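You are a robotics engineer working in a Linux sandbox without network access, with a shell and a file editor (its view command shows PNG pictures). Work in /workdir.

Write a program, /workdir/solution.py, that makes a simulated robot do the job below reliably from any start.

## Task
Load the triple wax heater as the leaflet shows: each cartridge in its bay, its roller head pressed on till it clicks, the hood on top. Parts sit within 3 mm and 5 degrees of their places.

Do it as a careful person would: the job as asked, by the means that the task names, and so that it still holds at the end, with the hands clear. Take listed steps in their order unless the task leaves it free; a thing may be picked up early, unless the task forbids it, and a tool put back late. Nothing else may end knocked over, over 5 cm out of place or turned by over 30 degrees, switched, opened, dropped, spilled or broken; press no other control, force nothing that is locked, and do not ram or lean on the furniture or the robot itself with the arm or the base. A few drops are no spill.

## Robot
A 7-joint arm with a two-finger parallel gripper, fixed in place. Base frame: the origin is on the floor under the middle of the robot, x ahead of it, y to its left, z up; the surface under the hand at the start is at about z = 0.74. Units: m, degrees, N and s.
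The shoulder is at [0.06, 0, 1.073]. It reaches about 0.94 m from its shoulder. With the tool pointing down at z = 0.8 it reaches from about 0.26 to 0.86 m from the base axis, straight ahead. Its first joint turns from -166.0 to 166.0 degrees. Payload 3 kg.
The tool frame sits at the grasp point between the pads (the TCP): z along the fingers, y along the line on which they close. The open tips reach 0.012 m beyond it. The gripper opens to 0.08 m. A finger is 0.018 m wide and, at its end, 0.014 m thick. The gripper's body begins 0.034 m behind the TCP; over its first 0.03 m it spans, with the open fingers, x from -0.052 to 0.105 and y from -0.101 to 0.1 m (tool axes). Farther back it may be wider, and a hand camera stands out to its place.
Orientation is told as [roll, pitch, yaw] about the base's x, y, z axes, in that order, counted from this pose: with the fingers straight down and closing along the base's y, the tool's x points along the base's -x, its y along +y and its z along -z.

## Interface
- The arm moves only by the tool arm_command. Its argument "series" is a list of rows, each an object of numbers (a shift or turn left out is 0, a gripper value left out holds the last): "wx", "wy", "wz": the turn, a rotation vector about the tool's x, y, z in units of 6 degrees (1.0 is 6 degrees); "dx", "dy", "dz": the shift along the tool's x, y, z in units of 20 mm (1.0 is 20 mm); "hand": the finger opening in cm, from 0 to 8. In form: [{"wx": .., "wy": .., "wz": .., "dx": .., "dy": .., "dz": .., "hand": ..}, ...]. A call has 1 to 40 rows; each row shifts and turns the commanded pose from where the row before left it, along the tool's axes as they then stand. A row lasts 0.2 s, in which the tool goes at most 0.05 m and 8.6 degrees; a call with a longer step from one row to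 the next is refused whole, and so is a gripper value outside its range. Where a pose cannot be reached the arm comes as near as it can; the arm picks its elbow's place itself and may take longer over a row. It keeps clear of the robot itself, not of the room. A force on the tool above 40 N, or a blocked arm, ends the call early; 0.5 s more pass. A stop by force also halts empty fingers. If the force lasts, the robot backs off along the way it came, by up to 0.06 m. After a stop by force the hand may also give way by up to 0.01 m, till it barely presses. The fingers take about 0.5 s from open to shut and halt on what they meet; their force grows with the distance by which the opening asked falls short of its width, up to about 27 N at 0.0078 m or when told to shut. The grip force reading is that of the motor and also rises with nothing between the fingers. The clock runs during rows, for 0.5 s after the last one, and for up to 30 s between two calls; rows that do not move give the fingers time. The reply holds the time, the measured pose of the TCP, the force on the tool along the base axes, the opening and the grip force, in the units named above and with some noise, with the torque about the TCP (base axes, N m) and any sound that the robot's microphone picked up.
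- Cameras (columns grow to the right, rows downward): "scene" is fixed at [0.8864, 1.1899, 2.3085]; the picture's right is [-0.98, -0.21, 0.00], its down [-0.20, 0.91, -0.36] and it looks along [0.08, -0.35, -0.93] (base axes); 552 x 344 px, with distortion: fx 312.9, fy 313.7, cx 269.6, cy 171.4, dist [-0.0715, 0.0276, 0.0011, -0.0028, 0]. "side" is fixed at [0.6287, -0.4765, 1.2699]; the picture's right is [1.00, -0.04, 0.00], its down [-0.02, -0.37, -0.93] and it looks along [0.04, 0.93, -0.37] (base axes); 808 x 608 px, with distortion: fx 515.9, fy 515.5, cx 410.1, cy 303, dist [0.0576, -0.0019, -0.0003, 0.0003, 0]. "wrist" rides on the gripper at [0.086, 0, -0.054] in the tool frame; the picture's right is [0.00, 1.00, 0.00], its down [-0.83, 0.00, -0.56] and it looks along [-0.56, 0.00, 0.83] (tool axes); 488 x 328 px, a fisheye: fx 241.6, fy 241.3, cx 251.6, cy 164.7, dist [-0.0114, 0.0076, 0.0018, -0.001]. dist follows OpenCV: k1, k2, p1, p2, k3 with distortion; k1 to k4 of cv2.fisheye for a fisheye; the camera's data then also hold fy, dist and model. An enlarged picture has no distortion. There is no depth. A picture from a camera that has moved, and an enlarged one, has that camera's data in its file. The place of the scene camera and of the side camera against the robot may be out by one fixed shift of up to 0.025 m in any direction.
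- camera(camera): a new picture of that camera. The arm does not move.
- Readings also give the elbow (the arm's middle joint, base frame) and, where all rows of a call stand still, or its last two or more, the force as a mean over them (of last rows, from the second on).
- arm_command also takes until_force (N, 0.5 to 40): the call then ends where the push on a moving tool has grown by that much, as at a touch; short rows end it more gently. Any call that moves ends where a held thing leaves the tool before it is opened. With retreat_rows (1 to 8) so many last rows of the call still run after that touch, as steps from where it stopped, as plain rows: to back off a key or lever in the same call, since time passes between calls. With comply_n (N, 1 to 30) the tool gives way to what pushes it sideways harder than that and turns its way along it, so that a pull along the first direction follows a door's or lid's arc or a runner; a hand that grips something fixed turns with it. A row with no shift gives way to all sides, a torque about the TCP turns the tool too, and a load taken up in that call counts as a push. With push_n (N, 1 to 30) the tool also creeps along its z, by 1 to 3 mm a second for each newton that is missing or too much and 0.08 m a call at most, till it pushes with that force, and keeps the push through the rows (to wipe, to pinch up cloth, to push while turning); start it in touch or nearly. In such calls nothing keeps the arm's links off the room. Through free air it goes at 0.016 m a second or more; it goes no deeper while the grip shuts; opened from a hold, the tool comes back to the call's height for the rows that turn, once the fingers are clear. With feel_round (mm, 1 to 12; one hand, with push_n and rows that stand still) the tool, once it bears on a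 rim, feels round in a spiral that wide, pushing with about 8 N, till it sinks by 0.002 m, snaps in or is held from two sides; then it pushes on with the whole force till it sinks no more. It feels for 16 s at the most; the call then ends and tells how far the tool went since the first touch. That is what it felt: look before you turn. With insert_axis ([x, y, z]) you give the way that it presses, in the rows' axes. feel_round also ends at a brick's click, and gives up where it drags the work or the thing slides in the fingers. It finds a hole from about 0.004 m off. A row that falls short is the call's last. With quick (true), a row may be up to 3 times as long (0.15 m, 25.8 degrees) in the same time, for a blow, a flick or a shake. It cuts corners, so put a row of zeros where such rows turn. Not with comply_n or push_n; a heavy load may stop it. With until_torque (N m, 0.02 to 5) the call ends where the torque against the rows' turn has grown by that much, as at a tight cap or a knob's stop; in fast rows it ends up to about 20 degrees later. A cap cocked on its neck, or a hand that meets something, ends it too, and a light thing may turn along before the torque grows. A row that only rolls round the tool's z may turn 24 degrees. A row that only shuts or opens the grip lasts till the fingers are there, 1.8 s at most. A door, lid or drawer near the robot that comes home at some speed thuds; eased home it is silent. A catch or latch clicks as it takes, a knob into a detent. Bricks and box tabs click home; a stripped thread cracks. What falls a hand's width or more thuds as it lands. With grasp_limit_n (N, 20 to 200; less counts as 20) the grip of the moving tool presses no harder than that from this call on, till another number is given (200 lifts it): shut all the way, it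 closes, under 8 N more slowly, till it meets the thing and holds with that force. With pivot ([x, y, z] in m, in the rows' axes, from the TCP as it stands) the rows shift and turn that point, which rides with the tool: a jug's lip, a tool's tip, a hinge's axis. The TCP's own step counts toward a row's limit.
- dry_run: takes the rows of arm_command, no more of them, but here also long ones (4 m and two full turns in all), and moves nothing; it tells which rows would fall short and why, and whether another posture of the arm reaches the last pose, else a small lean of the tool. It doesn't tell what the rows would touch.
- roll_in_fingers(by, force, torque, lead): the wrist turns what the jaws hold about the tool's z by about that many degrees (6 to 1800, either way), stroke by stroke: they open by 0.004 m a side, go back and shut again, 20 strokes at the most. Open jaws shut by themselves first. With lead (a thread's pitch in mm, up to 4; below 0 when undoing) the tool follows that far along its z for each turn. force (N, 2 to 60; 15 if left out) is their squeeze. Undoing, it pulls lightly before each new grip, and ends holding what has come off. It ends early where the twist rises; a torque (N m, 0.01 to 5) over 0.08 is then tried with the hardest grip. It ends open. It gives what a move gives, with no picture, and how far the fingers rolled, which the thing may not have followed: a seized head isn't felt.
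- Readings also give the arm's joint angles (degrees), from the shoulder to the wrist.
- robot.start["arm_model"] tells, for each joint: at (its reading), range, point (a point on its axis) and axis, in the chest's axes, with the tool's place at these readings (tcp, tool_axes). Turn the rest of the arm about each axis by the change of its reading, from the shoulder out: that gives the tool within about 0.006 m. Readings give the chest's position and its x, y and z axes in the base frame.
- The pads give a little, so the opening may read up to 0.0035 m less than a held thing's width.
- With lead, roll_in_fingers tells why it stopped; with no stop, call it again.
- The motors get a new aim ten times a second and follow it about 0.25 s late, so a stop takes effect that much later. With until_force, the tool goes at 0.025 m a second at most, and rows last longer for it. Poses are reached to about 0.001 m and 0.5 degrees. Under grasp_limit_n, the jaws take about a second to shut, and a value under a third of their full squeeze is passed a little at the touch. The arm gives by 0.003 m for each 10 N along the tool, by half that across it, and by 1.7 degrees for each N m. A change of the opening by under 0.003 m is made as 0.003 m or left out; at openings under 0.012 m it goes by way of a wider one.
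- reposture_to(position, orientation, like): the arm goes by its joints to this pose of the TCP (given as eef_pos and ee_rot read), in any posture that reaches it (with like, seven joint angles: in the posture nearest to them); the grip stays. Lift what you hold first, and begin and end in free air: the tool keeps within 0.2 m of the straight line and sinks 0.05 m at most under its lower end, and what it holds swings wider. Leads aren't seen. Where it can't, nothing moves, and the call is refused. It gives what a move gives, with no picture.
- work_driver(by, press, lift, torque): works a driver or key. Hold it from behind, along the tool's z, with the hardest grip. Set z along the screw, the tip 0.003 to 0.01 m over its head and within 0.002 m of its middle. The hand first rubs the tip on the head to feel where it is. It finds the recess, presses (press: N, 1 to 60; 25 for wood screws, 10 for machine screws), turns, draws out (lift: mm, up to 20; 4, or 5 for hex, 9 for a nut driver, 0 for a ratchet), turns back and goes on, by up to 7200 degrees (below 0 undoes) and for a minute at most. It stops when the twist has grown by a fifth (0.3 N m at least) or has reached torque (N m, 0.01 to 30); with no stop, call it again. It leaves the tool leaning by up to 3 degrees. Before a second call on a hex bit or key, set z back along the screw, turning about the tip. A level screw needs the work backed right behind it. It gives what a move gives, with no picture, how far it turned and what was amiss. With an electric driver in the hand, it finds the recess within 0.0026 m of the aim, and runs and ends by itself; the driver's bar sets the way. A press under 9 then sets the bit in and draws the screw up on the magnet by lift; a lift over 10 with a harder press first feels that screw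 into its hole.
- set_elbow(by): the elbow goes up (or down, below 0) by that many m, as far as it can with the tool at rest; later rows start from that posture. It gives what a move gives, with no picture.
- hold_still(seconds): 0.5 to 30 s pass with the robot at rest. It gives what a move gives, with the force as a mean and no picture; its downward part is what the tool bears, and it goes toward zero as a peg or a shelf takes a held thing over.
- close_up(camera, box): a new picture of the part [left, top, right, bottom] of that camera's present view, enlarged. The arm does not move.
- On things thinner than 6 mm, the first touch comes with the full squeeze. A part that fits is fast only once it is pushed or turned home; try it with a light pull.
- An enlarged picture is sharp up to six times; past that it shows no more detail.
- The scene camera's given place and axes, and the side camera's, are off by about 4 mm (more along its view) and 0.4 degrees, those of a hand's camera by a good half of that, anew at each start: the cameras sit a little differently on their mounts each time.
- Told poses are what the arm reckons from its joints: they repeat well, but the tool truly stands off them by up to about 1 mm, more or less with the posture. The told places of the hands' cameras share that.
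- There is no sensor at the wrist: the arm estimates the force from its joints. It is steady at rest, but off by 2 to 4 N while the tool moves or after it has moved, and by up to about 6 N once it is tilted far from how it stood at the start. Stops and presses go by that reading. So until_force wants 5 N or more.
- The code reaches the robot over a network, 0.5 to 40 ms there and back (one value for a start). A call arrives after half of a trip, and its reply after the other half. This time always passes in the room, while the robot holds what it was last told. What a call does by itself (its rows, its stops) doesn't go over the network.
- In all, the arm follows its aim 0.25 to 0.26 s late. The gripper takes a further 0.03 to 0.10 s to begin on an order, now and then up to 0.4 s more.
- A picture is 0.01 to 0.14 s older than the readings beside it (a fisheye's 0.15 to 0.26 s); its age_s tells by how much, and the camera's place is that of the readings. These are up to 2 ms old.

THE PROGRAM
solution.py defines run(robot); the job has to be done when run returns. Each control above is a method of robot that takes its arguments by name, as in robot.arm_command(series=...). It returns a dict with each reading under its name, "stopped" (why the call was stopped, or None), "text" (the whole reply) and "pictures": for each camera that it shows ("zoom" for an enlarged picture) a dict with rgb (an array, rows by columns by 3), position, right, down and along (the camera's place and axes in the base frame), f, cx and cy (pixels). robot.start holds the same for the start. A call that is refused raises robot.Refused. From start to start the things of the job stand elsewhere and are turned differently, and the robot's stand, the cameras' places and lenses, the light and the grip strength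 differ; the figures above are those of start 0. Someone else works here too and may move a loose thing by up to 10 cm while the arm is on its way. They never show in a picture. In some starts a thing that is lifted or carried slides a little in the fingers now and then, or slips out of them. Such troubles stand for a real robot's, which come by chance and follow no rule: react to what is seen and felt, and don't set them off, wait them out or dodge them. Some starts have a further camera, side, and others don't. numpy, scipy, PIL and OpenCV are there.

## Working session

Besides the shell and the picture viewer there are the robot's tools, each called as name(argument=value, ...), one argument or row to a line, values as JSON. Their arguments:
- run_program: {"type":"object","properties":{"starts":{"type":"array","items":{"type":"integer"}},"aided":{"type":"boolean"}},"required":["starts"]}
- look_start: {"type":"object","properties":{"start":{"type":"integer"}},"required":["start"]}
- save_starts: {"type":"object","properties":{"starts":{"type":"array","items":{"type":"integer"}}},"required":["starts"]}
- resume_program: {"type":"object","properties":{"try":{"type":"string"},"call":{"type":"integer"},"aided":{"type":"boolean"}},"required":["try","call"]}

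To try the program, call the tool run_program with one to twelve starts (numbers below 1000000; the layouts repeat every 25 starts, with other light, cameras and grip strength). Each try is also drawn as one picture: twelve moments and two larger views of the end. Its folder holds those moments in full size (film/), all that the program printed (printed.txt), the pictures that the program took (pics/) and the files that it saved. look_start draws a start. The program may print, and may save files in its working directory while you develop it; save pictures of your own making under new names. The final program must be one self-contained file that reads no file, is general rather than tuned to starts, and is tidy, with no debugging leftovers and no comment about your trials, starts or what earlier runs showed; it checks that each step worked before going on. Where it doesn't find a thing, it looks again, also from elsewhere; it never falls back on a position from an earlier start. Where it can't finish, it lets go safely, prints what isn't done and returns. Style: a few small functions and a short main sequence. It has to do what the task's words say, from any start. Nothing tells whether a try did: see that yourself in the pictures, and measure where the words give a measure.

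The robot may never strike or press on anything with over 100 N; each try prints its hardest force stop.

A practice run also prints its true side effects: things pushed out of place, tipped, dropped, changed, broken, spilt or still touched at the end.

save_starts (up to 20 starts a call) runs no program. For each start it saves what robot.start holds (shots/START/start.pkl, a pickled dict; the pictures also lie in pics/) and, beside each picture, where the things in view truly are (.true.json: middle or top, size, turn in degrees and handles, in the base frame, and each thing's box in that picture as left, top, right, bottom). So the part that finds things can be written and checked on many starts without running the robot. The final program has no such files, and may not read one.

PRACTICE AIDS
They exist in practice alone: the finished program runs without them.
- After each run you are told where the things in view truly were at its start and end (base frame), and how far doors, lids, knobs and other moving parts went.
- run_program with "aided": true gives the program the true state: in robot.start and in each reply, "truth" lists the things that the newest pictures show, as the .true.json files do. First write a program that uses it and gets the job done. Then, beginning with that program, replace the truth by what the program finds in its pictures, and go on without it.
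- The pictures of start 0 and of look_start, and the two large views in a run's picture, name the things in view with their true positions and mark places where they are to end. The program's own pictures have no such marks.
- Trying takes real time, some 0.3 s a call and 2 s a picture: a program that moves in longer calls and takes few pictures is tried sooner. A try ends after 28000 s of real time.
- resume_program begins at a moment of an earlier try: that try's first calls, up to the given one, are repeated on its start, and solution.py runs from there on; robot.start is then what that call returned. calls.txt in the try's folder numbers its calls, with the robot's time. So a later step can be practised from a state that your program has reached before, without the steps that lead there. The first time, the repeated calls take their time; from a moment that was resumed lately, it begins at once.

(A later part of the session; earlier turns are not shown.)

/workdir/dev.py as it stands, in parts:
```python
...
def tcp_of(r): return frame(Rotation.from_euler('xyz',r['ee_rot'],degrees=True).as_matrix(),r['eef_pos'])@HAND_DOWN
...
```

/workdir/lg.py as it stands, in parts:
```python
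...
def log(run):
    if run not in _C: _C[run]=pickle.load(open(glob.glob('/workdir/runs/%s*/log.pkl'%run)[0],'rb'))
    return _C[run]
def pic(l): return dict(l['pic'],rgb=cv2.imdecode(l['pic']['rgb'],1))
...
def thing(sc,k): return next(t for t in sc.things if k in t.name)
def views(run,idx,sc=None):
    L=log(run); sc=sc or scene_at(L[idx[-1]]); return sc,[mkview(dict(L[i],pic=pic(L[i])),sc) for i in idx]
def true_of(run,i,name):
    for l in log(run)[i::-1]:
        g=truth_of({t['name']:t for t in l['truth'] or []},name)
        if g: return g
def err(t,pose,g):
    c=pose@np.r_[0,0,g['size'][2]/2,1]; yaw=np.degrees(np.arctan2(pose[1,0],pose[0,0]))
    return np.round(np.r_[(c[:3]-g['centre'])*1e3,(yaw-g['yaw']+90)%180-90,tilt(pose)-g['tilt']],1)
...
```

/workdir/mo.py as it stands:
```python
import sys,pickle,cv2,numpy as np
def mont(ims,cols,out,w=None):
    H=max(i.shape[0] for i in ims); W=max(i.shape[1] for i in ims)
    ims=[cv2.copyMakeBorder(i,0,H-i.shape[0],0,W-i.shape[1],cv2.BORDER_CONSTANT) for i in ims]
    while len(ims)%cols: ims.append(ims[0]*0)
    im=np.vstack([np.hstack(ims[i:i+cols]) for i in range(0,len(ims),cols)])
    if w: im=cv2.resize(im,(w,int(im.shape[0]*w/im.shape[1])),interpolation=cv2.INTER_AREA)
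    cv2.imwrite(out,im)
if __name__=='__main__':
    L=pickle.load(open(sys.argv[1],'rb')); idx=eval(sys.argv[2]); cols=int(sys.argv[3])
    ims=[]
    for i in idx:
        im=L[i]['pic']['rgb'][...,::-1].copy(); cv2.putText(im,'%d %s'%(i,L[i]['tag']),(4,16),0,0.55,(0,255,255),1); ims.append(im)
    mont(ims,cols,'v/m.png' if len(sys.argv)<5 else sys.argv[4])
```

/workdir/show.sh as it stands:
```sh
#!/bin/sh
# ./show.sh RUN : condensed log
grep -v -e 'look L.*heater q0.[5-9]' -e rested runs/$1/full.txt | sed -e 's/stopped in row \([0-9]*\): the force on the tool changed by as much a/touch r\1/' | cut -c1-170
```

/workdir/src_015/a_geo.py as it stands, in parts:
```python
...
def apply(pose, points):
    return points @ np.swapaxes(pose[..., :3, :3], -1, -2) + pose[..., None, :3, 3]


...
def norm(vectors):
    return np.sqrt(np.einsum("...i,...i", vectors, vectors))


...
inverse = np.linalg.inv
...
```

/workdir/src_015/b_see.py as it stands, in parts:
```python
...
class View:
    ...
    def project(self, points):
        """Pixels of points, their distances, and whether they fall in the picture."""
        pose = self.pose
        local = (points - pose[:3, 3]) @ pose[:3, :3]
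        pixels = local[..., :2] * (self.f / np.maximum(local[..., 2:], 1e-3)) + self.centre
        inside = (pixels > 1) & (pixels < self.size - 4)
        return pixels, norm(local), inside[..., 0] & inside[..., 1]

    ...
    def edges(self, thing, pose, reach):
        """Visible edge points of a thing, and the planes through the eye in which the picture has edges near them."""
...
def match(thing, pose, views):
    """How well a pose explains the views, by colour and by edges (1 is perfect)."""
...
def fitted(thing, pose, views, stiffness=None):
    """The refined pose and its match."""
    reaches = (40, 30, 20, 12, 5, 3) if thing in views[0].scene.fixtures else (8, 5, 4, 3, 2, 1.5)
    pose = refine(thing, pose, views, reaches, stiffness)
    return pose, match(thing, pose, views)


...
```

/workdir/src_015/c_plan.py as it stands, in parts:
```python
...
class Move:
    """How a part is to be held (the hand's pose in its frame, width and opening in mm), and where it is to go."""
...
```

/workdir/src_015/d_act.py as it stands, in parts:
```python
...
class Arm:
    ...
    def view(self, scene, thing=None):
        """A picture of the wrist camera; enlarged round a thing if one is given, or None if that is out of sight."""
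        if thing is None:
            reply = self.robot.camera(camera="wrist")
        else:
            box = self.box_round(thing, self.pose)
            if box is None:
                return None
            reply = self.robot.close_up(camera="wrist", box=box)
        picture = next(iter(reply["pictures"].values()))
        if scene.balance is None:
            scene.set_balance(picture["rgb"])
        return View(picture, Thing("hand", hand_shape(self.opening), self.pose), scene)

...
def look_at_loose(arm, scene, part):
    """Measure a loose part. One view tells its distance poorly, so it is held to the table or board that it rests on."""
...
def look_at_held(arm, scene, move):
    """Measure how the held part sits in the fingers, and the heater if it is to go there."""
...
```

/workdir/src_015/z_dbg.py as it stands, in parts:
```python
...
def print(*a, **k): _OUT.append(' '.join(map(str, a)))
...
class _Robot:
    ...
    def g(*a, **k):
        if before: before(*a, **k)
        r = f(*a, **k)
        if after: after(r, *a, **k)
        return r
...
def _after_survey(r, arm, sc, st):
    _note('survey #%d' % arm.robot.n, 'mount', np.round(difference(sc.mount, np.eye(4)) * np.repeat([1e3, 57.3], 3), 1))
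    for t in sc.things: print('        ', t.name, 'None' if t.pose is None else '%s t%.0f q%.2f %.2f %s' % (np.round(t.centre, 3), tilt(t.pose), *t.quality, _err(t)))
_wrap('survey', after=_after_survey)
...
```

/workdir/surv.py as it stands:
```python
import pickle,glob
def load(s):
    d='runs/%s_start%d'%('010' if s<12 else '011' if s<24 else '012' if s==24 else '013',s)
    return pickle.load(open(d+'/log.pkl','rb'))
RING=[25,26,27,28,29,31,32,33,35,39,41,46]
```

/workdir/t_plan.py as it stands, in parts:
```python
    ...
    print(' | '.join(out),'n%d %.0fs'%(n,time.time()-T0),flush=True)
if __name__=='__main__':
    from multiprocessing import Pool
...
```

```bash
cd /workdir && ./show.sh 015_start2 | grep -v "^         \(leaflet\|roller board\|heater\)"
```

```text
[  50] survey #42 mount [-0.3  1.3  0.8  0.2  0.1  0.2]
         cartridge board [0.612 0.377 0.752] t0 q0.74 0.48 err(2.3 1.7 0.3 y-2.9 t0.0)
         honey cartridge [0.61  0.377 0.802] t0 q0.80 0.74 err(-0.4 1.9 -1.6 y0.6 t0.3)
         rose cartridge [0.538 0.348 0.794] t1 q0.81 0.82 err(-0.2 1.9 -0.9 y0.1 t0.6)
         aloe cartridge [0.5   0.452 0.753] t90 q0.82 0.73 err(-1.5 2.1 1.1 y-0.1 t-0.2)
         hood [ 0.66  -0.273  0.795] t1 q0.74 0.67 err(0.5 3.7 -2.4 y0.2 t0.5)
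         medium head [ 0.543 -0.158  0.759] t110 q0.80 0.64 err(-0.5 3.5 -0.6 y0.2 t0.3)
         narrow head [ 0.592 -0.054  0.763] t90 q0.77 0.63 err(0.4 2.9 1.5 y-0.7 t-0.1)
         wide head [ 0.545 -0.283  0.763] t113 q0.67 0.45 err(1.6 3.7 3.3 y-0.3 t0.6)
[  72]    look L28 #47 honey cartridge q0.82 0.94 d1.3mm 1.1deg err(-0.6 3.1 -2.2 y0.2 t0.8)
[  75] TAKE #48 honey cartridge t0 c0.9 w25/45 l0>0 SEAT q [ 24.  34.  12.  99. -10.  49. -50.]
[  82]    holds 25 25.7
[  84]    look L30 #56 honey cartridge q0.77 0.90 d1.8mm 0.3deg err(1.4 2.3 -2.0 y-0.1 t0.4)
[  88]    look L32 #59 honey cartridge q0.75 0.91 d0.0mm 0.2deg err(1.1 1.9 -2.3 y-0.2 t0.2)
[  90]   #61 [] touch r8 [-2.0, -3.4, 3.9]
[  95]    let go #61 off [ 1.6 -0.6 -2.2] [ 0.1 -0.3 -0.2] [-2.0, -3.4, 3.9]
[  98]    look L34 #65 honey cartridge q0.76 0.81 d0.4mm 0.0deg err(-0.1 1.8 -0.5 y0.7 t0.0)
[  98] SEATED honey cartridge dz -0.4
[ 103]    look L36 #69 rose cartridge q0.78 0.94 d1.1mm 0.8deg err(-1.0 2.6 -1.3 y-0.0 t0.2)
[ 106] TAKE #70 rose cartridge t0 c1.1 w25/45 l3>3 SEAT q [ 15.  24.  20. 119.  -8.  38. -77.]
[ 112]    holds 25 25.5
[ 117]    look L38 #78 rose cartridge q0.82 0.89 d2.2mm 0.3deg err(0.4 1.9 -1.8 y-0.2 t-0.6)
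[ 121]    look L40 #81 rose cartridge q0.83 0.90 d0.4mm 0.2deg err(1.0 1.3 -1.2 y0.4 t0.1)
[ 123]   #83 [] touch r8 [-3.1, -3.9, 2.5]
[ 127]    let go #83 off [-1.4  0.8 -1.9] [-0.2  0.2  0.1] [-3.1, -3.9, 2.5]
[ 131]    look L42 #87 rose cartridge q0.80 0.84 d0.0mm 0.0deg err(-0.4 1.8 -0.2 y-0.5 t0.0)
[ 131] SEATED rose cartridge dz -0.0
[ 140]    look L44 #92 aloe cartridge q0.86 0.95 d3.2mm 1.9deg err(-0.4 1.2 -1.8 y-0.3 t-0.1)
[ 143] TAKE #93 aloe cartridge t90 c8.7 w56/76 l48>42 t0 [0.4  0.46] q [  38.   30.   11.  123. -125.   31.  -37.]
[ 150]    holds 56 25.9
[ 158]    look L46 #101 aloe cartridge q0.77 0.81 d2.5mm 2.8deg err(-1.9 1.8 0.3 y0.2 t2.7)
[ 161]    let go #103 off [-0.1  0.2  0.8] [-0.1 -0.1  0. ] [0.6, -3.6, 1.7]
[ 166] elbow [11.7, 34.7, 36.5, 103.7, 13.1, 70.4, -129.8] -> [21.3, 31.6, 25.4, 103.4, 19.7, 72.0, -134.2] None
[ 173]    look L48 #111 aloe cartridge q0.77 0.81 d4.9mm 0.5deg err(-0.9 2.0 -2.7 y0.3 t0.3)
[ 176] TAKE #112 aloe cartridge t1 c1.2 w25/45 l3>3 SEAT q [ 44.  22.  10. 120.  -7.  42. -22.]
[ 183]    holds 25 26.5
[ 188]    look L50 #120 aloe cartridge q0.71 0.91 d2.5mm 0.0deg err(0.5 1.9 -1.7 y-0.1 t-0.8)
[ 192]    look L52 #123 aloe cartridge q0.70 0.91 d0.2mm 0.0deg err(0.3 1.6 -1.5 y0.4 t-0.8)
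[ 193]   #125 [] touch r7 [0.3, 0.6, 1.2]
[ 198]    let go #125 off [-1.5  1.1 -1.9] [0.2 0.4 0.1] [0.3, 0.6, 1.2]
[ 200]    look L54 #129 aloe cartridge q0.75 0.84 d0.1mm 0.0deg err(-0.0 0.9 -0.1 y-0.6 t0.1)
[ 200] SEATED aloe cartridge dz 0.1
[ 215]    look L56 #135 wide head q0.89 0.94 d5.0mm 3.9deg err(1.5 2.0 -1.4 y0.3 t0.4)
[ 217] TAKE #136 wide head t112 c12.7 w54/74 l61>36 t15 [ 0.4  -0.26] q [-13.  30. -27. 132. 122.  59.  27.]
[ 224]    holds 54 26.3
[ 236]    look L58 #145 wide head q0.32 0.77 d0.7mm 6.6deg err(1.3 -2.0 0.6 y-0.2 t-2.3)
[ 236] elbow [-11.8, 25.6, -32.0, 125.6, 29.3, 70.3, -174.4] -> [-24.5, 22.9, -19.1, 126.1, 24.1, 68.0, -170.8] None
[ 239]    look L60 #150 wide head q0.33 0.74 d0.4mm 1.5deg err(0.3 -2.2 0.7 y-0.1 t-0.5)
[ 241]   #152 [] touch r4 [-0.2, -2.9, 1.2]
[ 243]    let go #152 off [ 0.  -0.2  1.1] [ 0.1  0.2 -0.1] [-0.2, -2.9, 1.2]
[ 255]    look L62 #159 wide head q0.67 0.71 d4.3mm 6.2deg err(-0.4 0.3 3.8 y-0.7 t6.1)
[ 257] TAKE #160 wide head t6 c3.2 w24/44 l10>9 SEAT q [ -2.  16. -32. 150.  -6.  16. -46.]
[ 264]    holds 24 26.0
[ 264] elbow [-0.8, 10.9, -34.1, 150.3, -10.3, 21.0, -43.5] -> [-0.8, 11.0, -34.1, 150.3, -10.2, 21.0, -43.5] None
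[ 265]   #167 [] stopped in row 6: the held thing left the tool; the commande [1.5, -1.4, 0.8]
Looking again: the wide head slipped out of the fingers.
[ 291] survey #183 mount [-0.3  1.3  0.8  0.2  0.1  0.2]
         cartridge board [0.618 0.375 0.753] t0 q0.67 0.41 err(8.0 0.2 0.7 y-4.9 t0.0)
         hood [ 0.659 -0.275  0.792] t2 q0.74 0.81 err(-0.0 2.4 -5.6 y0.9 t1.9)
         medium head [ 0.544 -0.159  0.758] t112 q0.79 0.69 err(-0.0 2.2 -2.2 y0.3 t2.1)
         narrow head [ 0.592 -0.055  0.758] t91 q0.86 0.71 err(0.9 2.3 -3.1 y-1.2 t1.3)
         wide head [ 0.485 -0.373  0.747] t109 q0.84 0.54 err(1.3 2.5 -3.9 y1.0 t-0.6)
[ 298]    look L69 #188 wide head q0.83 0.94 d4.4mm 1.8deg err(-0.5 -0.5 -1.2 y0.4 t1.0)
[ 309]    look L71 #192 wide head q0.84 0.92 d2.9mm 0.7deg err(0.7 -0.4 -2.1 y0.1 t0.8)
[ 311] TAKE #193 wide head t111 c14.4 w54/74 l54>36 t21 [ 0.4  -0.26] q [ 16.  45. -52. 126. -87.  16. -26.]
[ 318]    holds 54 25.9
[ 318] elbow [17.1, 40.0, -53.6, 128.0, -83.7, 18.0, -31.8] -> [-7.9, 28.0, -26.6, 127.9, -94.7, 33.9, -31.4] None
[ 325]    look L73 #202 wide head q0.55 0.86 d1.2mm 1.2deg err(1.1 0.7 -0.3 y0.3 t-0.4)
[ 329]    let go #204 off [0.1 0.6 0.4] [ 0.1 -0.  -0.3] [1.2, -3.3, 3.5]
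[ 340]    look L75 #211 wide head q0.66 0.74 d7.3mm 8.7deg err(-0.5 -1.0 1.0 y1.0 t8.6)
[ 342] TAKE #212 wide head t8 c1.9 w24/44 l6>9 SEAT q [-31.  14.  -7. 146.  10.  25. -48.]
[ 349]    holds 24 25.4
[ 354]    look L77 #220 wide head q0.62 0.72 d3.0mm 6.4deg err(-0.7 0.0 0.0 y0.8 t-1.6)
[ 358]    look L79 #223 wide head q0.62 0.71 d0.1mm 0.7deg err(-0.3 -0.2 0.4 y0.4 t-5.0)
[ 360]    look L81 #226 wide head q0.61 0.73 d0.1mm 0.1deg err(-0.6 0.2 0.7 y1.0 t-5.9)
[ 363]   #228 [] touch r3 [-1.4, -2.4, 2.8]
[ 365]    let go #228 off [-1.  -0.5  4. ] [0.2 0.5 0.1] [-1.4, -2.4, 2.8]
[ 367]    look L83 #232 wide head q0.60 0.62 d4.4mm 0.0deg err(-2.5 -2.4 2.8 y0.0 t-13.0)
[ 371]   #236 [] touch r4 [1.7, -2.1, 1.4]
[ 375]    PRESS -> 3.3
[ 377]   #241 ['heard: snap'] stopped in row 5: the force on the tool passed its limit at  [-0.4, -2.6, 5.2]
[ 381]    PRESS -> 0.3
[ 381] SEATED wide head dz 8.4
[ 387]    look L85 #247 narrow head q0.87 0.92 d2.7mm 2.6deg err(0.7 0.5 -1.1 y-0.5 t0.6)
[ 390] TAKE #248 narrow head t91 c24.0 w54/74 l14>5 t100 [ 0.4  -0.26] q [ -6.  28.  -0. 117.   2.  49.   2.]
[ 397]    holds 54 25.8
[ 401]    look L87 #256 narrow head q0.83 0.90 d1.0mm 0.9deg err(0.5 0.1 -0.6 y-0.2 t-0.0)
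[ 405]    let go #258 off [-0.1  0.3  0.3] [-0.   0.2  0.1] [2.4, -1.4, 2.0]
[ 411]    look L89 #264 narrow head q0.84 0.93 d1.3mm 9.2deg err(2.7 -0.1 0.4 y0.3 t-0.8)
[ 414] TAKE #265 narrow head t109 c13.4 w54/74 l34>57 t18 [ 0.4  -0.26] q [ -48.   12.    6.  150.  101.   26. -149.]
[ 421]    holds 54 26.3
[ 429]    look L91 #273 narrow head q0.53 0.47 d15.3mm 34.7deg err(2.9 -5.5 13.3 y-0.2 t-3.6)
Looking again: the narrow head is not as expected.
[ 433]   #277 [] touch r6 [-1.3, -4.8, 1.3]
[ 437]    let go #277 off [-0.2 -1.3 -1.7] [-0.2 -0.1 -0.1] [-1.3, -4.8, 1.3]
[ 458] elbow [35.0, 27.6, 39.6, 80.0, -14.2, 78.2, 97.9] -> [44.1, 25.0, 27.1, 80.1, -7.9, 77.4, 94.5] None
[ 473] survey #295 mount [-0.3  1.3  0.8  0.2  0.1  0.2]
         cartridge board [0.614 0.377 0.753] t0 q0.77 0.47 err(4.2 1.6 0.8 y-0.3 t0.1)
         hood [ 0.659 -0.274  0.792] t1 q0.75 0.76 err(0.5 2.6 -5.3 y0.8 t1.2)
         medium head [ 0.544 -0.159  0.758] t112 q0.80 0.67 err(0.3 2.2 -1.7 y-0.1 t2.2)
         narrow head [ 0.398 -0.254  0.76 ] t1 q0.74 0.56 err(0.9 3.5 2.0 y0.0 t1.0)
[ 481]    look L98 #300 narrow head q0.80 0.81 d3.0mm 1.1deg err(0.3 0.6 1.2 y-0.1 t0.4)
[ 483] TAKE #301 narrow head t0 c2.6 w24/44 l9>9 SEAT q [-32.  14.  -5. 149. -22.  21. -56.]
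[ 490]    holds 24 25.8
[ 494]    look L100 #309 narrow head q0.75 0.89 d1.6mm 0.6deg err(0.3 1.0 -0.6 y-0.1 t-0.3)
[ 499]    look L102 #312 narrow head q0.76 0.89 d0.1mm 0.2deg err(1.0 0.5 -0.4 y-0.2 t-0.8)
[ 501]   #314 ['heard: snap'] touch r3 [-2.6, -4.7, 3.4]
[ 503]    let go #314 off [-1.2  0.5 -0.8] [-0.2 -0.   0.2] [-2.6, -4.7, 3.4]
[ 506]    look L104 #318 narrow head q0.76 0.78 d0.2mm 0.0deg err(0.2 0.6 0.4 y-0.4 t0.0)
[ 506] SEATED narrow head dz 0.2
[ 513]    look L106 #323 medium head q0.87 0.90 d1.5mm 1.7deg err(0.4 0.9 -2.5 y-0.3 t0.5)
[ 516] TAKE #324 medium head t111 c15.6 w54/74 l51>36 t24 [ 0.4  -0.22] q [-11.  23.   3. 135. -92.  46. -31.]
[ 523]    holds 54 25.6
[ 529]    look L108 #332 medium head q0.78 0.77 d0.7mm 3.4deg err(1.5 -0.6 -0.1 y0.1 t0.3)
[ 531]    look L110 #336 medium head q0.77 0.79 d1.4mm 0.0deg err(2.9 0.4 -0.2 y0.1 t0.3)
[ 535]    let go #338 off [-0.2 -0.2  0.3] [-0.2 -0.1 -0. ] [-0.8, -2.6, 4.1]
[ 546]    look L112 #345 medium head q0.79 0.81 d5.8mm 0.8deg err(0.9 0.3 1.2 y-0.1 t0.8)
[ 549] TAKE #346 medium head t1 c2.3 w24/44 l8>9 SEAT q [-42.  13.   8. 150. -22.  24. -34.]
[ 556]    holds 24 26.3
[ 560]    look L114 #354 medium head q0.73 0.87 d2.4mm 1.2deg err(0.3 1.0 -1.1 y0.3 t0.4)
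[ 564]    look L116 #357 medium head q0.73 0.89 d0.1mm 0.2deg err(1.0 0.7 -1.0 y0.1 t0.3)
[ 566]   #359 ['heard: snap'] touch r3 [-0.9, -2.2, 4.4]
[ 568]    let go #359 off [-0.7  0.7 -1.2] [ 0.5  0.2 -0.2] [-0.9, -2.2, 4.4]
[ 571]    look L118 #363 medium head q0.75 0.85 d0.4mm 0.0deg err(0.7 1.1 0.6 y0.4 t0.0)
[ 571] SEATED medium head dz 0.4
[ 580]    look L120 #368 hood q0.59 0.92 d3.0mm 1.1deg err(1.7 3.8 -2.8 y-0.2 t0.9)
[ 584] TAKE #369 hood t1 c1.2 w20/40 l1>0 SEAT q [-41.  33.  18. 100. -12.  49. -79.]
[ 587]   #372 [] stopped in row 3: the held thing left the tool; the commande [0.0, -0.4, 0.1]
Looking again: the hood slipped out of the fingers.
[ 606] elbow [30.0, 29.7, 46.8, 79.9, -18.0, 79.0, 99.7] -> [37.2, 26.8, 36.5, 79.8, -12.2, 78.2, 96.9] None
[ 622] survey #393 mount [-0.3  1.3  0.8  0.2  0.1  0.2]
         cartridge board [0.612 0.376 0.752] t0 q0.83 0.48 err(2.4 0.9 0.4 y0.3 t0.0)
         hood [ 0.659 -0.274  0.795] t1 q0.71 0.53 err(0.1 3.2 -2.3 y0.7 t0.6)
[ 630]    look L128 #398 hood q0.58 0.92 d0.8mm 1.6deg err(-0.1 3.7 -2.8 y-0.0 t1.7)
[ 634] TAKE #399 hood t2 c1.2 w20/40 l2>0 SEAT q [-28.  32.   4. 100.  -3.  50. -99.]
[ 641]    holds 19 25.9
[ 646]    look L130 #407 hood q0.60 0.81 d2.3mm 0.5deg err(0.2 1.6 -1.3 y-0.4 t-0.7)
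[ 652]    look L132 #410 hood q0.52 0.85 d0.7mm 0.7deg err(0.0 0.9 -1.6 y-0.4 t-0.4)
[ 652]    look L132 #410 heater q0.48 0.83 d0.4mm 0.1deg err(0.8 2.0 0.1 y-0.4 t0.0)
[ 654]   #412 [] touch r2 [1.0, -2.4, -0.4]
[ 658]    look L134 #416 hood q0.53 0.86 d0.5mm 0.5deg err(0.9 0.5 -1.6 y-0.3 t0.3)
[ 658]    look L134 #416 heater q0.46 0.85 d0.2mm 0.0deg err(0.7 1.9 0.3 y-0.4 t0.0)
[ 660]   #418 [] touch r3 [-0.5, -1.3, 1.2]
[ 662]    let go #418 off [ 0.7  0.1 -2.2] [ 0.2 -0.3  0.1] [-0.5, -1.3, 1.2]
[ 664]    look L136 #422 hood q0.44 0.75 d2.3mm 0.0deg err(1.0 0.9 -1.4 y-0.5 t0.1)
[ 664] SEATED hood dz -2.3
The heater is loaded.
```

```bash
cd /workdir && ./show.sh 015_start4 | grep -v "^         \(leaflet\|roller board\|heater\)"
```

```text
[  17] elbow [83.9, 25.1, 30.2, 80.5, -8.8, 77.1, 95.0] -> [83.8, 25.0, 30.2, 80.5, -8.8, 77.1, 95.0] None
[  50] survey #42 mount [-2.7 -0.3  0.1 -0.  -0.   0.1]
         cartridge board [0.169 0.768 0.752] t0 q0.74 0.54 
         honey cartridge [0.133 0.632 0.753] t90 q0.81 0.71 err(0.2 0.3 0.8 y0.3 t-0.0)
         rose cartridge [0.227 0.706 0.804] t0 q0.81 0.73 err(0.5 0.4 0.5 y0.1 t0.2)
         aloe cartridge [0.035 0.781 0.795] t0 q0.82 0.76 err(0.4 -0.1 0.4 y0.3 t0.1)
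         hood [0.688 0.387 0.793] t12 q0.86 0.67 err(-0.1 -0.0 0.3 y-0.5 t0.7)
         medium head [0.493 0.317 0.755] t85 q0.85 0.63 err(0.5 0.4 0.7 y-0.1 t0.9)
         narrow head [0.44  0.38  0.757] t107 q0.85 0.63 err(0.7 0.5 0.5 y-0.2 t0.6)
         wide head [0.564 0.278 0.76 ] t110 q0.78 0.58 err(0.1 -0.0 0.4 y0.2 t0.4)
[  72]    look L27 #47 rose cartridge q0.79 0.94 d1.1mm 0.4deg err(0.5 0.3 -0.6 y-0.1 t0.4)
[  75] TAKE #48 rose cartridge t0 c0.8 w25/45 l0>0 SEAT q [ 68.  44.  11.  82.  -9.  55. -53.]
[  82]    holds 25 28.2
[  84]    look L29 #56 rose cartridge q0.82 0.93 d0.5mm 0.3deg err(0.6 -0.2 0.0 y0.5 t-0.5)
[  88]    look L31 #59 rose cartridge q0.82 0.92 d0.4mm 0.1deg err(0.5 -0.0 -0.5 y0.1 t-0.6)
[  90]   #61 [] touch r7 [-1.8, -0.9, -0.1]
[  94]    let go #61 off [ 0.1 -0.6 -0.5] [-0.2  0.1 -0. ] [-1.8, -0.9, -0.1]
[  97]    look L33 #65 rose cartridge q0.80 0.78 d0.9mm 0.0deg err(1.2 -0.3 1.0 y0.3 t0.0)
[  97] SEATED rose cartridge dz 0.9
[ 105]    look L35 #70 honey cartridge q0.83 0.92 d0.6mm 0.5deg err(0.1 -0.2 1.1 y0.4 t-0.3)
[ 108] TAKE #71 honey cartridge t90 c25.0 w56/76 l33>33 t90 [0.04 0.62] q [80. 59.  4. 63.  1. 91.  7.]
[ 115]    holds 56 27.5
[ 122]    look L37 #79 honey cartridge q0.87 0.97 d0.5mm 0.1deg err(0.4 0.0 0.1 y0.2 t-0.9)
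[ 126]    let go #81 off [ 0.1  0.3 -0.4] [-0.1  0.  -0. ] [-2.4, -1.1, 2.9]
[ 133]    look L39 #87 honey cartridge q0.85 0.97 d0.7mm 0.1deg err(0.6 -0.4 0.3 y0.0 t-0.1)
[ 136] TAKE #88 honey cartridge t90 c8.7 w56/76 l21>69 t0 [0.04 0.62] q [  52.   45.   33.  102.   -5.   46. -108.]
[ 143]    holds 56 27.9
[ 143] elbow [50.7, 43.2, 34.6, 101.9, -4.6, 48.8, -107.7] -> [69.6, 37.8, 13.5, 101.5, 15.0, 49.9, -119.9] None
[ 150]    look L41 #97 honey cartridge q0.64 0.92 d0.9mm 0.2deg err(0.5 -0.1 1.6 y0.1 t0.3)
[ 152]   #99 [] touch r4 [-1.1, 1.5, -1.3]
[ 154]    let go #99 off [ 0.1 -0.3  1.3] [-0.  -0.2  0.1] [-1.1, 1.5, -1.3]
[ 166]    look L43 #106 honey cartridge q0.80 0.94 d0.8mm 0.3deg err(0.2 0.3 -0.7 y0.0 t0.3)
[ 169] TAKE #107 honey cartridge t0 c0.9 w25/45 l3>3 SEAT q [ 92.  28.  -0. 109.  -2.  46. -26.]
[ 175]    holds 25 28.4
[ 178]    look L45 #115 honey cartridge q0.76 0.92 d0.3mm 0.2deg err(0.9 -0.5 -0.1 y0.1 t0.2)
[ 182]    look L47 #118 honey cartridge q0.74 0.92 d0.2mm 0.1deg err(0.8 -0.7 0.3 y-0.3 t0.1)
[ 184]   #120 [] touch r8 [-1.7, -2.7, 0.2]
[ 188]    let go #120 off [ 0.8 -0.6 -1.4] [-0.1 -0.2 -0.1] [-1.7, -2.7, 0.2]
[ 192]    look L49 #124 honey cartridge q0.72 0.88 d0.3mm 0.0deg err(0.3 -0.1 -0.2 y0.5 t0.0)
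[ 192] SEATED honey cartridge dz -0.3
[ 198]    look L51 #128 aloe cartridge q0.81 0.94 d1.3mm 0.3deg err(0.5 -0.0 -0.9 y0.2 t0.3)
[ 201] TAKE #129 aloe cartridge t0 c1.1 w25/45 l3>3 SEAT q [94. 55. -4. 63.  4. 60. -6.]
[ 208]    holds 25 27.8
[ 213]    look L53 #137 aloe cartridge q0.75 0.94 d0.4mm 0.4deg err(1.3 -0.0 -0.4 y0.2 t0.6)
[ 217]    look L55 #140 aloe cartridge q0.77 0.95 d0.7mm 0.2deg err(1.2 -0.4 0.2 y0.2 t-0.4)
[ 219]   #142 [] touch r7 [-1.0, -2.0, 1.8]
[ 223]    let go #142 off [-0.1  0.1 -0.4] [-0.  -0.2  0.1] [-1.0, -2.0, 1.8]
[ 226]    look L57 #146 aloe cartridge q0.73 0.87 d0.1mm 0.0deg err(0.2 -0.4 0.1 y0.0 t0.0)
[ 226] SEATED aloe cartridge dz -0.1
[ 232]    look L59 #151 wide head q0.83 0.82 d0.7mm 0.5deg err(0.4 -0.5 0.1 y0.1 t0.3)
[ 235] TAKE #152 wide head t110 c23.4 w54/74 l1>11 t100 [0.52 0.14] q [  39.   28.  -10.  121.   11.   31. -118.]
[ 242]    holds 54 28.4
[ 251]    look L61 #160 wide head q0.22 0.93 d0.4mm 0.6deg err(-0.2 0.6 0.7 y-0.7 t-0.3)
[ 253]   #162 [] touch r3 [0.9, 1.3, 1.5]
[ 255]    let go #162 off [-0.1  0.4 -0.2] [-0.  -0.2 -0. ] [0.9, 1.3, 1.5]
[ 258] elbow [82.8, 31.1, -57.7, 140.5, 39.4, 25.0, 43.4] -> [46.5, 16.5, -27.9, 142.8, -6.9, 19.2, 76.5] None
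[ 270]    look L63 #170 wide head q0.71 0.94 d4.7mm 10.5deg err(1.0 0.1 -0.2 y-0.3 t0.5)
[ 272] TAKE #171 wide head t111 c13.4 w54/74 l36>57 t18 [0.52 0.14] q [ -15.   29.   21.  123.   23.   53. -143.]
[ 279]    holds 54 27.9
[ 286]    look L65 #179 wide head q0.70 0.90 d1.3mm 1.3deg err(0.5 0.0 2.6 y0.2 t-0.1)
[ 289]   #181 [] touch r4 [1.4, -0.3, 0.0]
[ 291]    let go #181 off [0.2 1.  2.1] [-0.1 -0.6 -0.2] [1.4, -0.3, 0.0]
[ 302]    look L67 #188 wide head q0.57 0.72 d5.9mm 7.3deg err(-0.4 -1.8 5.0 y0.0 t2.3)
[ 304] TAKE #189 wide head t2 c2.4 w24/44 l6>6 SEAT q [ 15.  19.   1. 140. -19.  21. -59.]
[ 311]    holds 24 27.7
[ 316]    look L69 #197 wide head q0.57 0.79 d0.8mm 0.3deg err(1.7 0.1 1.1 y0.1 t-1.5)
[ 321]    look L71 #200 wide head q0.52 0.83 d0.4mm 0.1deg err(1.6 -0.8 0.6 y0.0 t-1.7)
[ 323]   #202 ['heard: snap'] touch r4 [-1.3, -4.0, 2.2]
[ 325]    let go #202 off [ 0.4  1.2 -0. ] [-0.2  0.2  0.2] [-1.3, -4.0, 2.2]
[ 328]    look L73 #206 wide head q0.63 0.80 d0.5mm 0.0deg err(0.6 0.4 1.2 y-0.4 t0.0)
[ 328] SEATED wide head dz 0.5
[ 342]    look L75 #212 narrow head q0.86 0.92 d1.3mm 7.2deg err(-0.4 -0.1 0.6 y-2.8 t-0.3)
[ 345] TAKE #214 narrow head t105 c24.1 w54/74 l24>29 t100 [0.52 0.14] q [ 31.  23.  13. 133.  55.  19.  51.]
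[ 352]    holds 55 27.9
[ 360]    look L77 #222 narrow head q0.89 0.88 d3.5mm 1.7deg err(0.2 -0.3 -0.8 y-1.9 t-1.8)
[ 362]   #224 [] touch r4 [0.8, 0.3, 0.6]
[ 364]    let go #224 off [-0.2  2.6  0.2] [-0.  -0.  -0.1] [0.8, 0.3, 0.6]
[ 372]    look L79 #230 narrow head q0.84 0.95 d2.4mm 9.8deg err(0.7 -0.6 0.2 y-0.3 t-0.2)
[ 374] TAKE #231 narrow head t110 c13.4 w54/74 l35>57 t18 [0.52 0.14] q [ -15.   21.   22.  138.   59.   32. -138.]
[ 382]    holds 54 28.3
[ 389]    look L81 #239 narrow head q0.83 0.92 d0.7mm 0.8deg err(-0.1 -0.1 1.1 y-0.5 t-1.6)
[ 392]   #241 [] touch r3 [-0.6, -0.2, 0.1]
[ 394]    let go #241 off [0.1 0.5 1.2] [-0.1 -0.   0. ] [-0.6, -0.2, 0.1]
[ 404]    look L83 #248 narrow head q0.70 0.62 d3.9mm 10.9deg err(-1.2 -1.5 1.7 y1.8 t10.7)
[ 412]    look L85 #253 narrow head q0.81 0.91 d2.1mm 10.1deg err(-0.3 -0.2 1.2 y0.2 t0.7)
[ 419]    look L87 #258 narrow head q0.78 0.82 d2.8mm 0.7deg err(0.8 -1.7 2.8 y0.2 t0.3)
[ 422] TAKE #259 narrow head t0 c2.1 w24/44 l0>0 SEAT q [  8.  20.   8. 139.  -6.  21. -79.]
[ 429]    holds 24 27.6
[ 434]    look L89 #267 narrow head q0.79 0.87 d0.3mm 0.5deg err(0.8 -0.4 -0.0 y0.5 t-0.5)
[ 438]    look L91 #270 narrow head q0.80 0.87 d0.2mm 0.1deg err(1.0 -0.1 -0.0 y0.4 t-0.7)
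[ 441]   #272 ['heard: snap'] touch r3 [1.1, 0.9, 0.8]
[ 442]    let go #272 off [-0.4  0.4 -0.5] [-0.2  0.2  0. ] [1.1, 0.9, 0.8]
[ 445]    look L93 #276 narrow head q0.78 0.82 d1.2mm 0.0deg err(1.2 -1.1 0.8 y0.5 t0.0)
[ 445] SEATED narrow head dz 1.2
[ 452]    look L95 #281 medium head q0.80 0.92 d0.7mm 1.2deg err(1.1 0.5 0.2 y-0.3 t-0.2)
[ 454] TAKE #282 medium head t84 c15.3 w54/74 l9>57 t18 [0.44 0.22] q [   6.   30.   28.  123.  -17.   40. -148.]
[ 462]    holds 54 28.1
[ 468]    look L97 #290 medium head q0.84 0.90 d0.2mm 0.1deg err(0.8 -0.6 0.8 y-0.2 t-0.3)
[ 470]   #292 [] touch r4 [0.6, 0.7, 2.4]
[ 472]    let go #292 off [0.2 0.3 1.2] [-0.  -0.3 -0.2] [0.6, 0.7, 2.4]
[ 482]    look L99 #299 medium head q0.65 0.63 d10.0mm 10.3deg err(-5.3 -2.6 6.4 y-0.7 t10.3)
[ 485] TAKE #300 medium head t10 c2.3 w24/44 l5>15 SEAT q [ 30.  14.   1. 146.   4.  24.   8.]
[ 492]    holds 24 27.6
[ 496]    look L101 #308 medium head q0.67 0.85 d2.6mm 11.7deg err(-2.6 1.6 2.4 y-0.6 t1.7)
[ 498]    look L103 #312 medium head q0.62 0.86 d0.3mm 0.2deg err(-2.4 2.1 2.3 y-0.7 t-1.9)
[ 503]    look L105 #315 medium head q0.66 0.87 d0.1mm 0.2deg err(-2.7 2.4 2.1 y-0.7 t-1.7)
[ 505]   #317 [] touch r3 [1.1, 0.8, -1.0]
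[ 507]    let go #317 off [0.1 0.9 6.4] [0.2 0.3 0.3] [1.1, 0.8, -1.0]
[ 509]    look L107 #321 medium head q0.67 0.66 d2.9mm 0.0deg err(-3.9 3.3 4.0 y0.1 t-12.9)
[ 513]   #325 ['heard: snap'] touch r5 [-0.1, -0.7, 4.4]
[ 518]    PRESS -> 0.1
[ 518] SEATED medium head dz 9.3
[ 524]    look L109 #331 hood q0.78 0.83 d1.2mm 0.5deg err(-0.1 -0.4 -0.8 y-0.2 t0.3)
[ 528] TAKE #332 hood t11 c1.5 w20/40 l9>3 SEAT q [30. 56.  4. 58. -5. 75. 32.]
[ 534]    holds 20 27.9
[ 545]    look L111 #341 hood q0.77 0.86 d0.7mm 0.1deg err(0.4 -0.4 -0.5 y-0.3 t0.2)
[ 550]    look L113 #344 hood q0.64 0.87 d0.4mm 0.3deg err(-0.9 -0.4 -0.3 y0.0 t0.4)
[ 553]   #346 [] touch r3 [1.5, -0.4, 1.4]
[ 554]    let go #346 off [ 0.1  0.3 -1.7] [0.2 0.  0.1] [1.5, -0.4, 1.4]
[ 557]    look L115 #350 hood q0.61 0.87 d2.0mm 0.0deg err(-0.2 -0.4 -0.8 y0.3 t0.0)
[ 557] SEATED hood dz -2.0
The heater is loaded.
```

```bash
cd /workdir && cat dev.py t3.py
```

```text
import glob,time,pickle,sys
for f in sorted(glob.glob('/workdir/src/[a-d]_*.py')): exec(compile(open(f).read(),f,'exec'))
from mo import mont
from surv import load
PAL=np.array([(140,170,140),(70,120,170),(255,255,255),(0,200,255),(170,130,255),(0,200,0),(255,100,0),(200,0,140),(120,110,160),(30,30,30),(0,0,0)],np.uint8)
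def tcp_of(r): return frame(Rotation.from_euler('xyz',r['ee_rot'],degrees=True).as_matrix(),r['eef_pos'])@HAND_DOWN
def mkview(l,scene):
    v=View(l['pic'],Thing('hand',hand_shape(round(l['r']['grip_width']*1000)),tcp_of(l['r'])),scene); v.tag=l['tag']; return v
def rgb_of(v): return np.clip(cv2.cvtColor(v.lab/np.float32([1,1.5,1.5]),cv2.COLOR_Lab2BGR)*255,0,255).astype(np.uint8)
def draw(v,things,im=None):
    im=rgb_of(v) if im is None else im
    for t in things:
        if t.pose is None: continue
        P,N,ok=v.edges(t,t.pose,0.002)
        if len(P):
            for u,o in zip(v.project(P)[0],ok): cv2.circle(im,tuple(int(round(a*16)) for a in u),12 if v.wide else 22,(0,255,255) if o else (0,0,255),-1,cv2.LINE_AA,4)
    return im
def truths(s):
    T={}
    for l in load(s):
        for t in l['truth'] or []: T[t['name']]=t
    return T
def truth_of(T,name):
    k=name.split()[0]; k={'roller':'roller head board','cartridge':'cartridge board','heater':'triple'}.get(k,k)
    return next((t for n,t in T.items() if k in n),None)
from lg import *
# replay close looks of run 014 with the new constrained fits
class A: pass
def replay(i,name,kind):
    L=log('014'); sc,V=views('014',[i-2,i-1]); p=thing(sc,name); a=A(); a.pose=tcp_of(L[i-1]['r']); globals()['look']=lambda *k:V
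    import dev; dev.look=lambda *k:V
    g=true_of('014',i-1,p.name)
    try:
        if kind=='loose': look_at_loose(a,sc,p)
        elif kind=='held': look_at_held(a,sc,Move(p,L[i-1]['held'][1]))
        else:
            confirm(sc.heater,V); p.pose=seat=seat_near(sc,p); ok=refit(p,V,tether(p.pose,seat,IN_SEAT)); print(ok,'dz %.1f'%((p.pose[2,3]-seat[2,3])*1e3),end=' ')
    except Surprise as s: print(s,end=' ')
    print(i,name,kind,err(p,p.pose,g),np.round(match(p,p.pose,V),2))
for i,n,k in [(390,'wide','loose'),(405,'wide','loose'),(494,'narrow','loose'),(380,'wide','loose'),(382,'wide','held'),(394,'wide','held'),(409,'wide','held'),(498,'narrow','held'),(33,'honey','seat'),(45,'rose','seat'),(84,'aloe','seat'),(220,'aloe','seat'),(411,'wide','seat'),(413,'wide','seat'),(500,'narrow','seat'),(502,'narrow','seat')]: replay(i,n,k)
```

```bash
cd /workdir && cat > t4.py <<'E'
from lg import *
# show: raw, and fitted overlay for given looks
def tile(run,i,name):
    L=log(run); sc,V=views(run,[i-2,i-1]); p=thing(sc,name); prior=p.pose
    nxt=L[i]['poses'].get(p.name) if i<len(L) else prior
    fit=fitted(p,prior,V)
    v=V[1]; im=cv2.cvtColor(pic(L[i-1])['rgb'],cv2.COLOR_RGB2BGR)
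    P=v.project(apply(prior,p.shape.corners))[0]; c=(P.max(0)+P.min(0))/2; h=np.ptp(P,axis=0).max()/2*1.4; size=400
    M=np.array([[size/2/h,0,size/2-c[0]*size/2/h],[0,size/2/h,size/2-c[1]*size/2/h]]); raw=cv2.warpAffine(im,M,(size,size),flags=cv2.INTER_CUBIC)
    o=raw.copy(); Q,N,ok=v.edges(p,fit[0],0.002)
    for u,k in zip(v.project(Q)[0]@M[:,:2].T+M[:,2],ok): cv2.circle(o,tuple(int(round(a*16)) for a in u),24,(0,200,255) if k else (0,0,255),-1,cv2.LINE_AA,4)
    print(run,i,name,np.round(fit[1],2),err(p,fit[0],true_of(run,i-1,p.name)))
    return np.vstack([raw,o])
if __name__=='__main__':
    cv2.imwrite('v/a.png',np.hstack([tile(*a) for a in eval(sys.argv[1])]))
E
python3 t4.py "[('015_start4',99,'medium'),('015_start4',101,'medium'),('015_start2',75,'wide'),('015_start2',81,'wide')]"
```

```text
015_start4 99 medium [0.59 0.58] [-0.8 -2.8  1.8 -1.9 14.5]
015_start4 101 medium [0.7  0.89] [-0.8  0.   0.5 -0.5  0.5]
015_start2 75 wide [0.67 0.59] [ 2.6  2.  -6.3 -0.5 17.4]
015_start2 81 wide [0.66 0.82] [ 0.3  1.4 -0.6  0.2  0. ]
```

View /workdir/v/a.png

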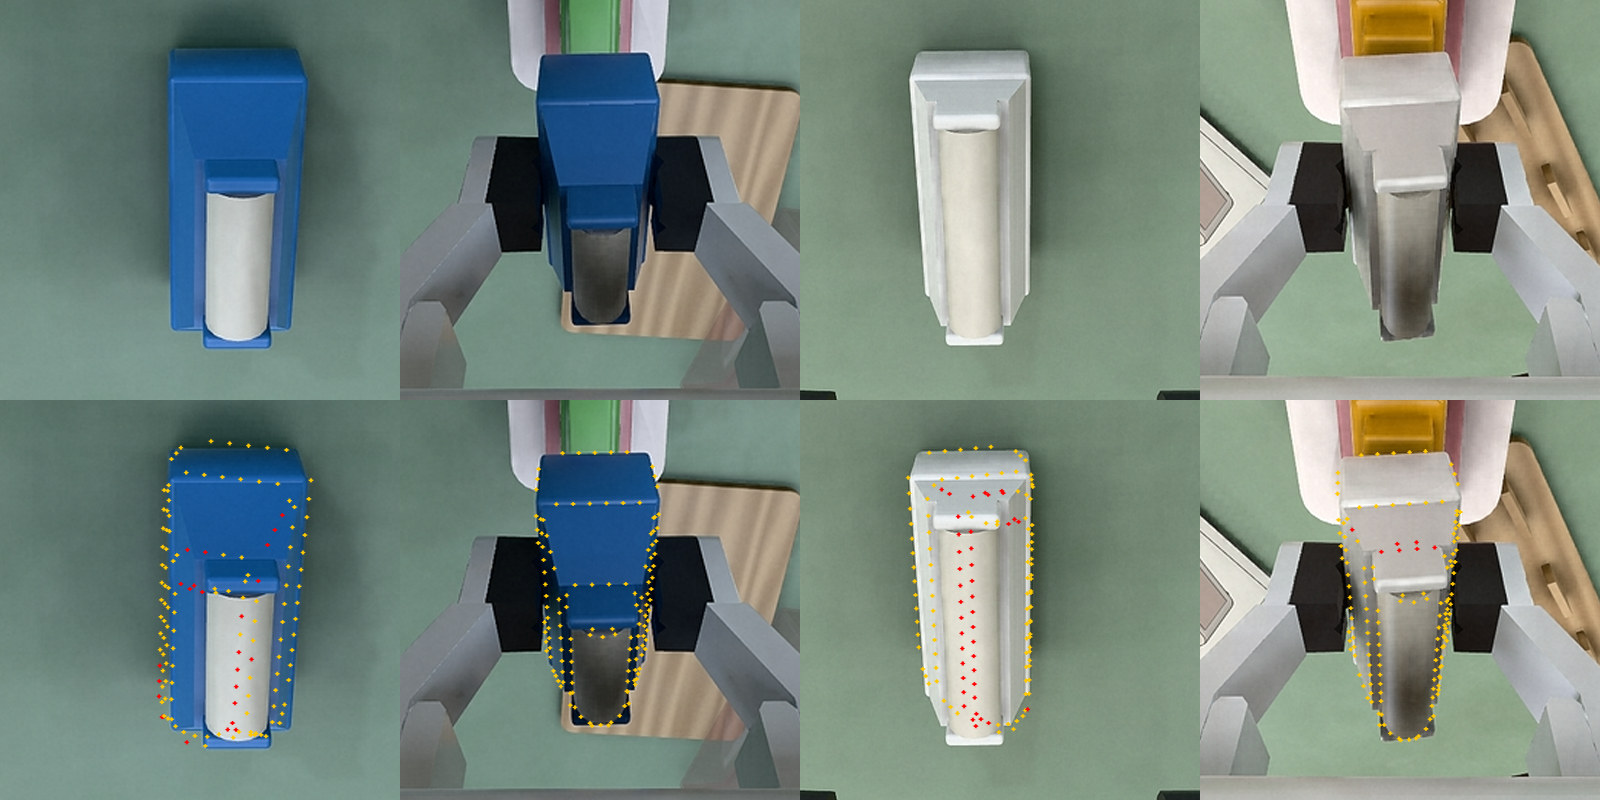

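```bash
cd /workdir && cat > rp.py <<'E'
from lg import *
import re, dev
from multiprocessing import Pool
def looks(run):
    """(index, part name, kind) of all logged close looks"""
    L=log(run); out=[]; seen=set()
    for line in open(glob.glob('/workdir/runs/%s*/full.txt'%run)[0]):
        m=re.search(r'look L(\d+) #\d+ (.*?) q-?\d',line)
        if not m or m[2]=='heater' or int(m[1]) in seen: continue
        i,name=int(m[1]),m[2]; seen.add(i); l=L[i-1]
        if l['tag']!='close_up': continue
        pose=l['poses'][name]; hp=l['poses']['heater']
        kind='held' if l['held'] else 'seat' if norm((inverse(hp)@pose)[1:2,3])<0.01 and abs((inverse(hp)@pose)[0,3])<0.1 and pose[2,3]>0.745 else 'loose'
        out.append((run,i,name,kind))
    return out
class A: pass
def setup(run,i,name):
    L=log(run); sc,V=views(run,[i-2,i-1]); p=next(t for t in sc.things if t.name==name); a=A(); a.pose=tcp_of(L[i-1]['r']); a.opening=round(L[i-1]['r']['grip_width']*1000)
    dev.look=lambda *k:V; dev.RANDOM=np.random.default_rng(i)
    return L,sc,V,p,a,true_of(run,i-1,name)
def replay(job):
    run,i,name,kind=job; L,sc,V,p,a,g=setup(run,i,name); t0=time.process_time(); note=''
    try:
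        if kind=='loose': look_at_loose(a,sc,p)
        elif kind=='held': look_at_held(a,sc,Move(p,L[i-1]['held'][1],width=a.opening))
    except Surprise as s: note=str(s)
    q=match(p,p.pose,V)
    return job,err(p,p.pose,g),q,time.process_time()-t0,note,g['tilt']
def runs(pat): return sorted(os.path.basename(os.path.dirname(f)) for p in pat.split(',') for f in glob.glob('/workdir/runs/%s*/full.txt'%p))
def main(pat,kind,sel='',f=replay):
    jobs=[j for r in runs(pat) for j in looks(r+'/..'*0) if j[3]==kind and sel in j[2]]
    with Pool(2) as P: return P.map(f,jobs,chunksize=4)
if __name__=='__main__':
    R=main(*sys.argv[1:4]); E=np.array([r[1] for r in R]); thr=float(os.environ.get('THR',0))
    for job,e,q,t,note,tl in R:
        if note or norm(e[:3])>thr or abs(e[4])>thr or (abs(e[3])>thr and abs(tl-90)>2): print(job[0],'L%d'%job[1],job[2],'t%.0f'%tl,e,'q%.2f %.2f'%q,'%.1fs'%t,note)
    print(len(R),'median |d|',np.median(norm(E[:,:3])).round(2),'90%',np.percentile(norm(E[:,:3]),90).round(2),'max',norm(E[:,:3]).max().round(2),'tilt90',np.percentile(abs(E[:,4]),90).round(2),'max',abs(E[:,4]).max(),'cpu %.1f'%np.mean([r[3] for r in R]))
E
sed -i "s#glob.glob('/workdir/runs/%s\*/log.pkl'%run)\[0\]#(glob.glob('/workdir/runs/%s/log.pkl'%run)+glob.glob('/workdir/runs/%s*/log.pkl'%run))[0]#" lg.py
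sed -i "s#glob.glob('/workdir/runs/%s\*/full.txt'%run)\[0\]#'/workdir/runs/%s/full.txt'%run#" rp.py
time python3 rp.py 015 loose head
```

```text
015_start1 L80 wide head t102 [-0.3 -0.3 -0.2 -0.8 -0.1] q0.82 0.81 0.2s 
015_start1 L90 wide head t110 [-0.5  0.3  0.1  0.1  0.2] q0.83 0.91 0.2s 
015_start1 L94 wide head t0 [-1.  -0.6  1.5 -0.2  1.8] q0.63 0.81 0.5s 
015_start1 L102 narrow head t120 [0.1 0.5 0.1 0.2 1. ] q0.84 0.93 0.3s 
015_start1 L106 narrow head t110 [ 0.9  0.   0.  -0.1  0.2] q0.81 0.83 0.2s 
015_start1 L110 narrow head t0 [-0.9 -0.8  2.2 -0.2  9.1] q0.75 0.71 0.5s 
015_start1 L120 medium head t115 [-1.   0.3 -0.1  1.2  0.3] q0.87 0.93 0.3s 
015_start1 L128 medium head t110 [-0.6 -0.4  0.2  0.   0.7] q0.81 0.93 0.3s 
015_start1 L132 medium head t0 [-0.6  0.2  1.1  0.1  1.2] q0.78 0.77 0.5s 
015_start2 L56 wide head t112 [1.3 2.  0.5 0.3 0.5] q0.86 0.92 0.3s 
015_start2 L62 wide head t0 [ 0.4  0.4  2.  -0.6  5.9] q0.71 0.72 0.5s 
015_start2 L69 wide head t110 [-0.6  0.2  0.4  0.4  1.1] q0.79 0.92 0.2s 
015_start2 L71 wide head t110 [ 0.8 -0.3  0.2  0.2  0.9] q0.81 0.89 0.2s 
015_start2 L75 wide head t0 [1.  6.  0.5 0.  0. ] q0.26 0.36 0.5s the wide head is not as expected
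015_start2 L85 narrow head t90 [ 0.3  0.5  0.1 -0.5  0.7] q0.85 0.91 0.3s 
015_start2 L89 narrow head t110 [ 3.2 -0.  -0.2  0.2 -0.6] q0.86 0.93 0.2s 
015_start2 L98 narrow head t0 [ 0.6  0.7  0.7 -0.2  0.2] q0.82 0.80 0.2s 
015_start2 L106 medium head t110 [ 0.5  0.9  0.2 -0.2  0.6] q0.84 0.87 0.2s 
015_start2 L112 medium head t0 [-3.8 -1.   4.8  0.7  9.5] q0.69 0.63 0.5s 
015_start3 L55 wide head t110 [ 0.4  1.1  0.2 -0.1  0.5] q0.90 0.91 0.2s 
015_start3 L63 wide head t0 [ 0.8 -0.3  0.7 -0.4  0.5] q0.77 0.83 0.2s 
015_start3 L71 narrow head t119 [ 2.  -0.2 -0.3 -0.   1. ] q0.84 0.93 0.2s 
015_start3 L75 narrow head t110 [ 2.3 -0.1  0.1  0.3  0.4] q0.82 0.94 0.2s 
015_start3 L79 narrow head t0 [1.6 1.6 0.8 0.2 0.5] q0.82 0.82 0.2s 
015_start3 L87 medium head t110 [ 3.1 -0.1  0.1  0.6  0.8] q0.75 0.94 0.2s 
015_start3 L91 medium head t0 [-0.3 -0.1  0.8 -0.2  0.8] q0.79 0.80 0.3s 
015_start3 L99 medium head t0 [ 1.5  2.1  0.7 -0.2  0.2] q0.80 0.84 0.2s 
015_start4 L59 wide head t110 [ 0.5 -0.6  0.3  0.1  0.3] q0.83 0.82 0.3s 
015_start4 L63 wide head t110 [ 1.2 -0.2  0.1 -0.3  0.6] q0.70 0.94 0.2s 
015_start4 L67 wide head t0 [-0.7 -0.6  1.1 -0.2  2.2] q0.64 0.71 0.5s 
015_start4 L75 narrow head t106 [ 0.5 -0.6 -3.  -2.9 -0.5] q0.85 0.88 0.3s 
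015_start4 L79 narrow head t110 [ 0.7 -0.4 -0.  -0.3 -0.1] q0.84 0.94 0.2s 
015_start4 L83 narrow head t0 [ 0.7 -0.7  0.8 -0.1  0.6] q0.81 0.80 0.5s 
015_start4 L85 narrow head t0 [-0.1 -0.2  0.7  0.2  0.7] q0.81 0.92 0.2s 
015_start4 L87 narrow head t0 [ 0.5 -0.2  0.6  0.2  0.5] q0.80 0.81 0.2s 
015_start4 L95 medium head t84 [ 0.8  0.4 -0.2 -0.3 -0.1] q0.81 0.92 0.3s 
015_start4 L99 medium head t0 [ 2.  -6.   0.5  0.   0. ] q0.25 0.28 0.4s the medium head is not as expected
37 median |d| 1.19 90% 3.14 max 6.34 tilt90 1.96 max 9.5 cpu 0.3
real	0m12.472s
user	0m20.110s
sys	0m2.461s
```

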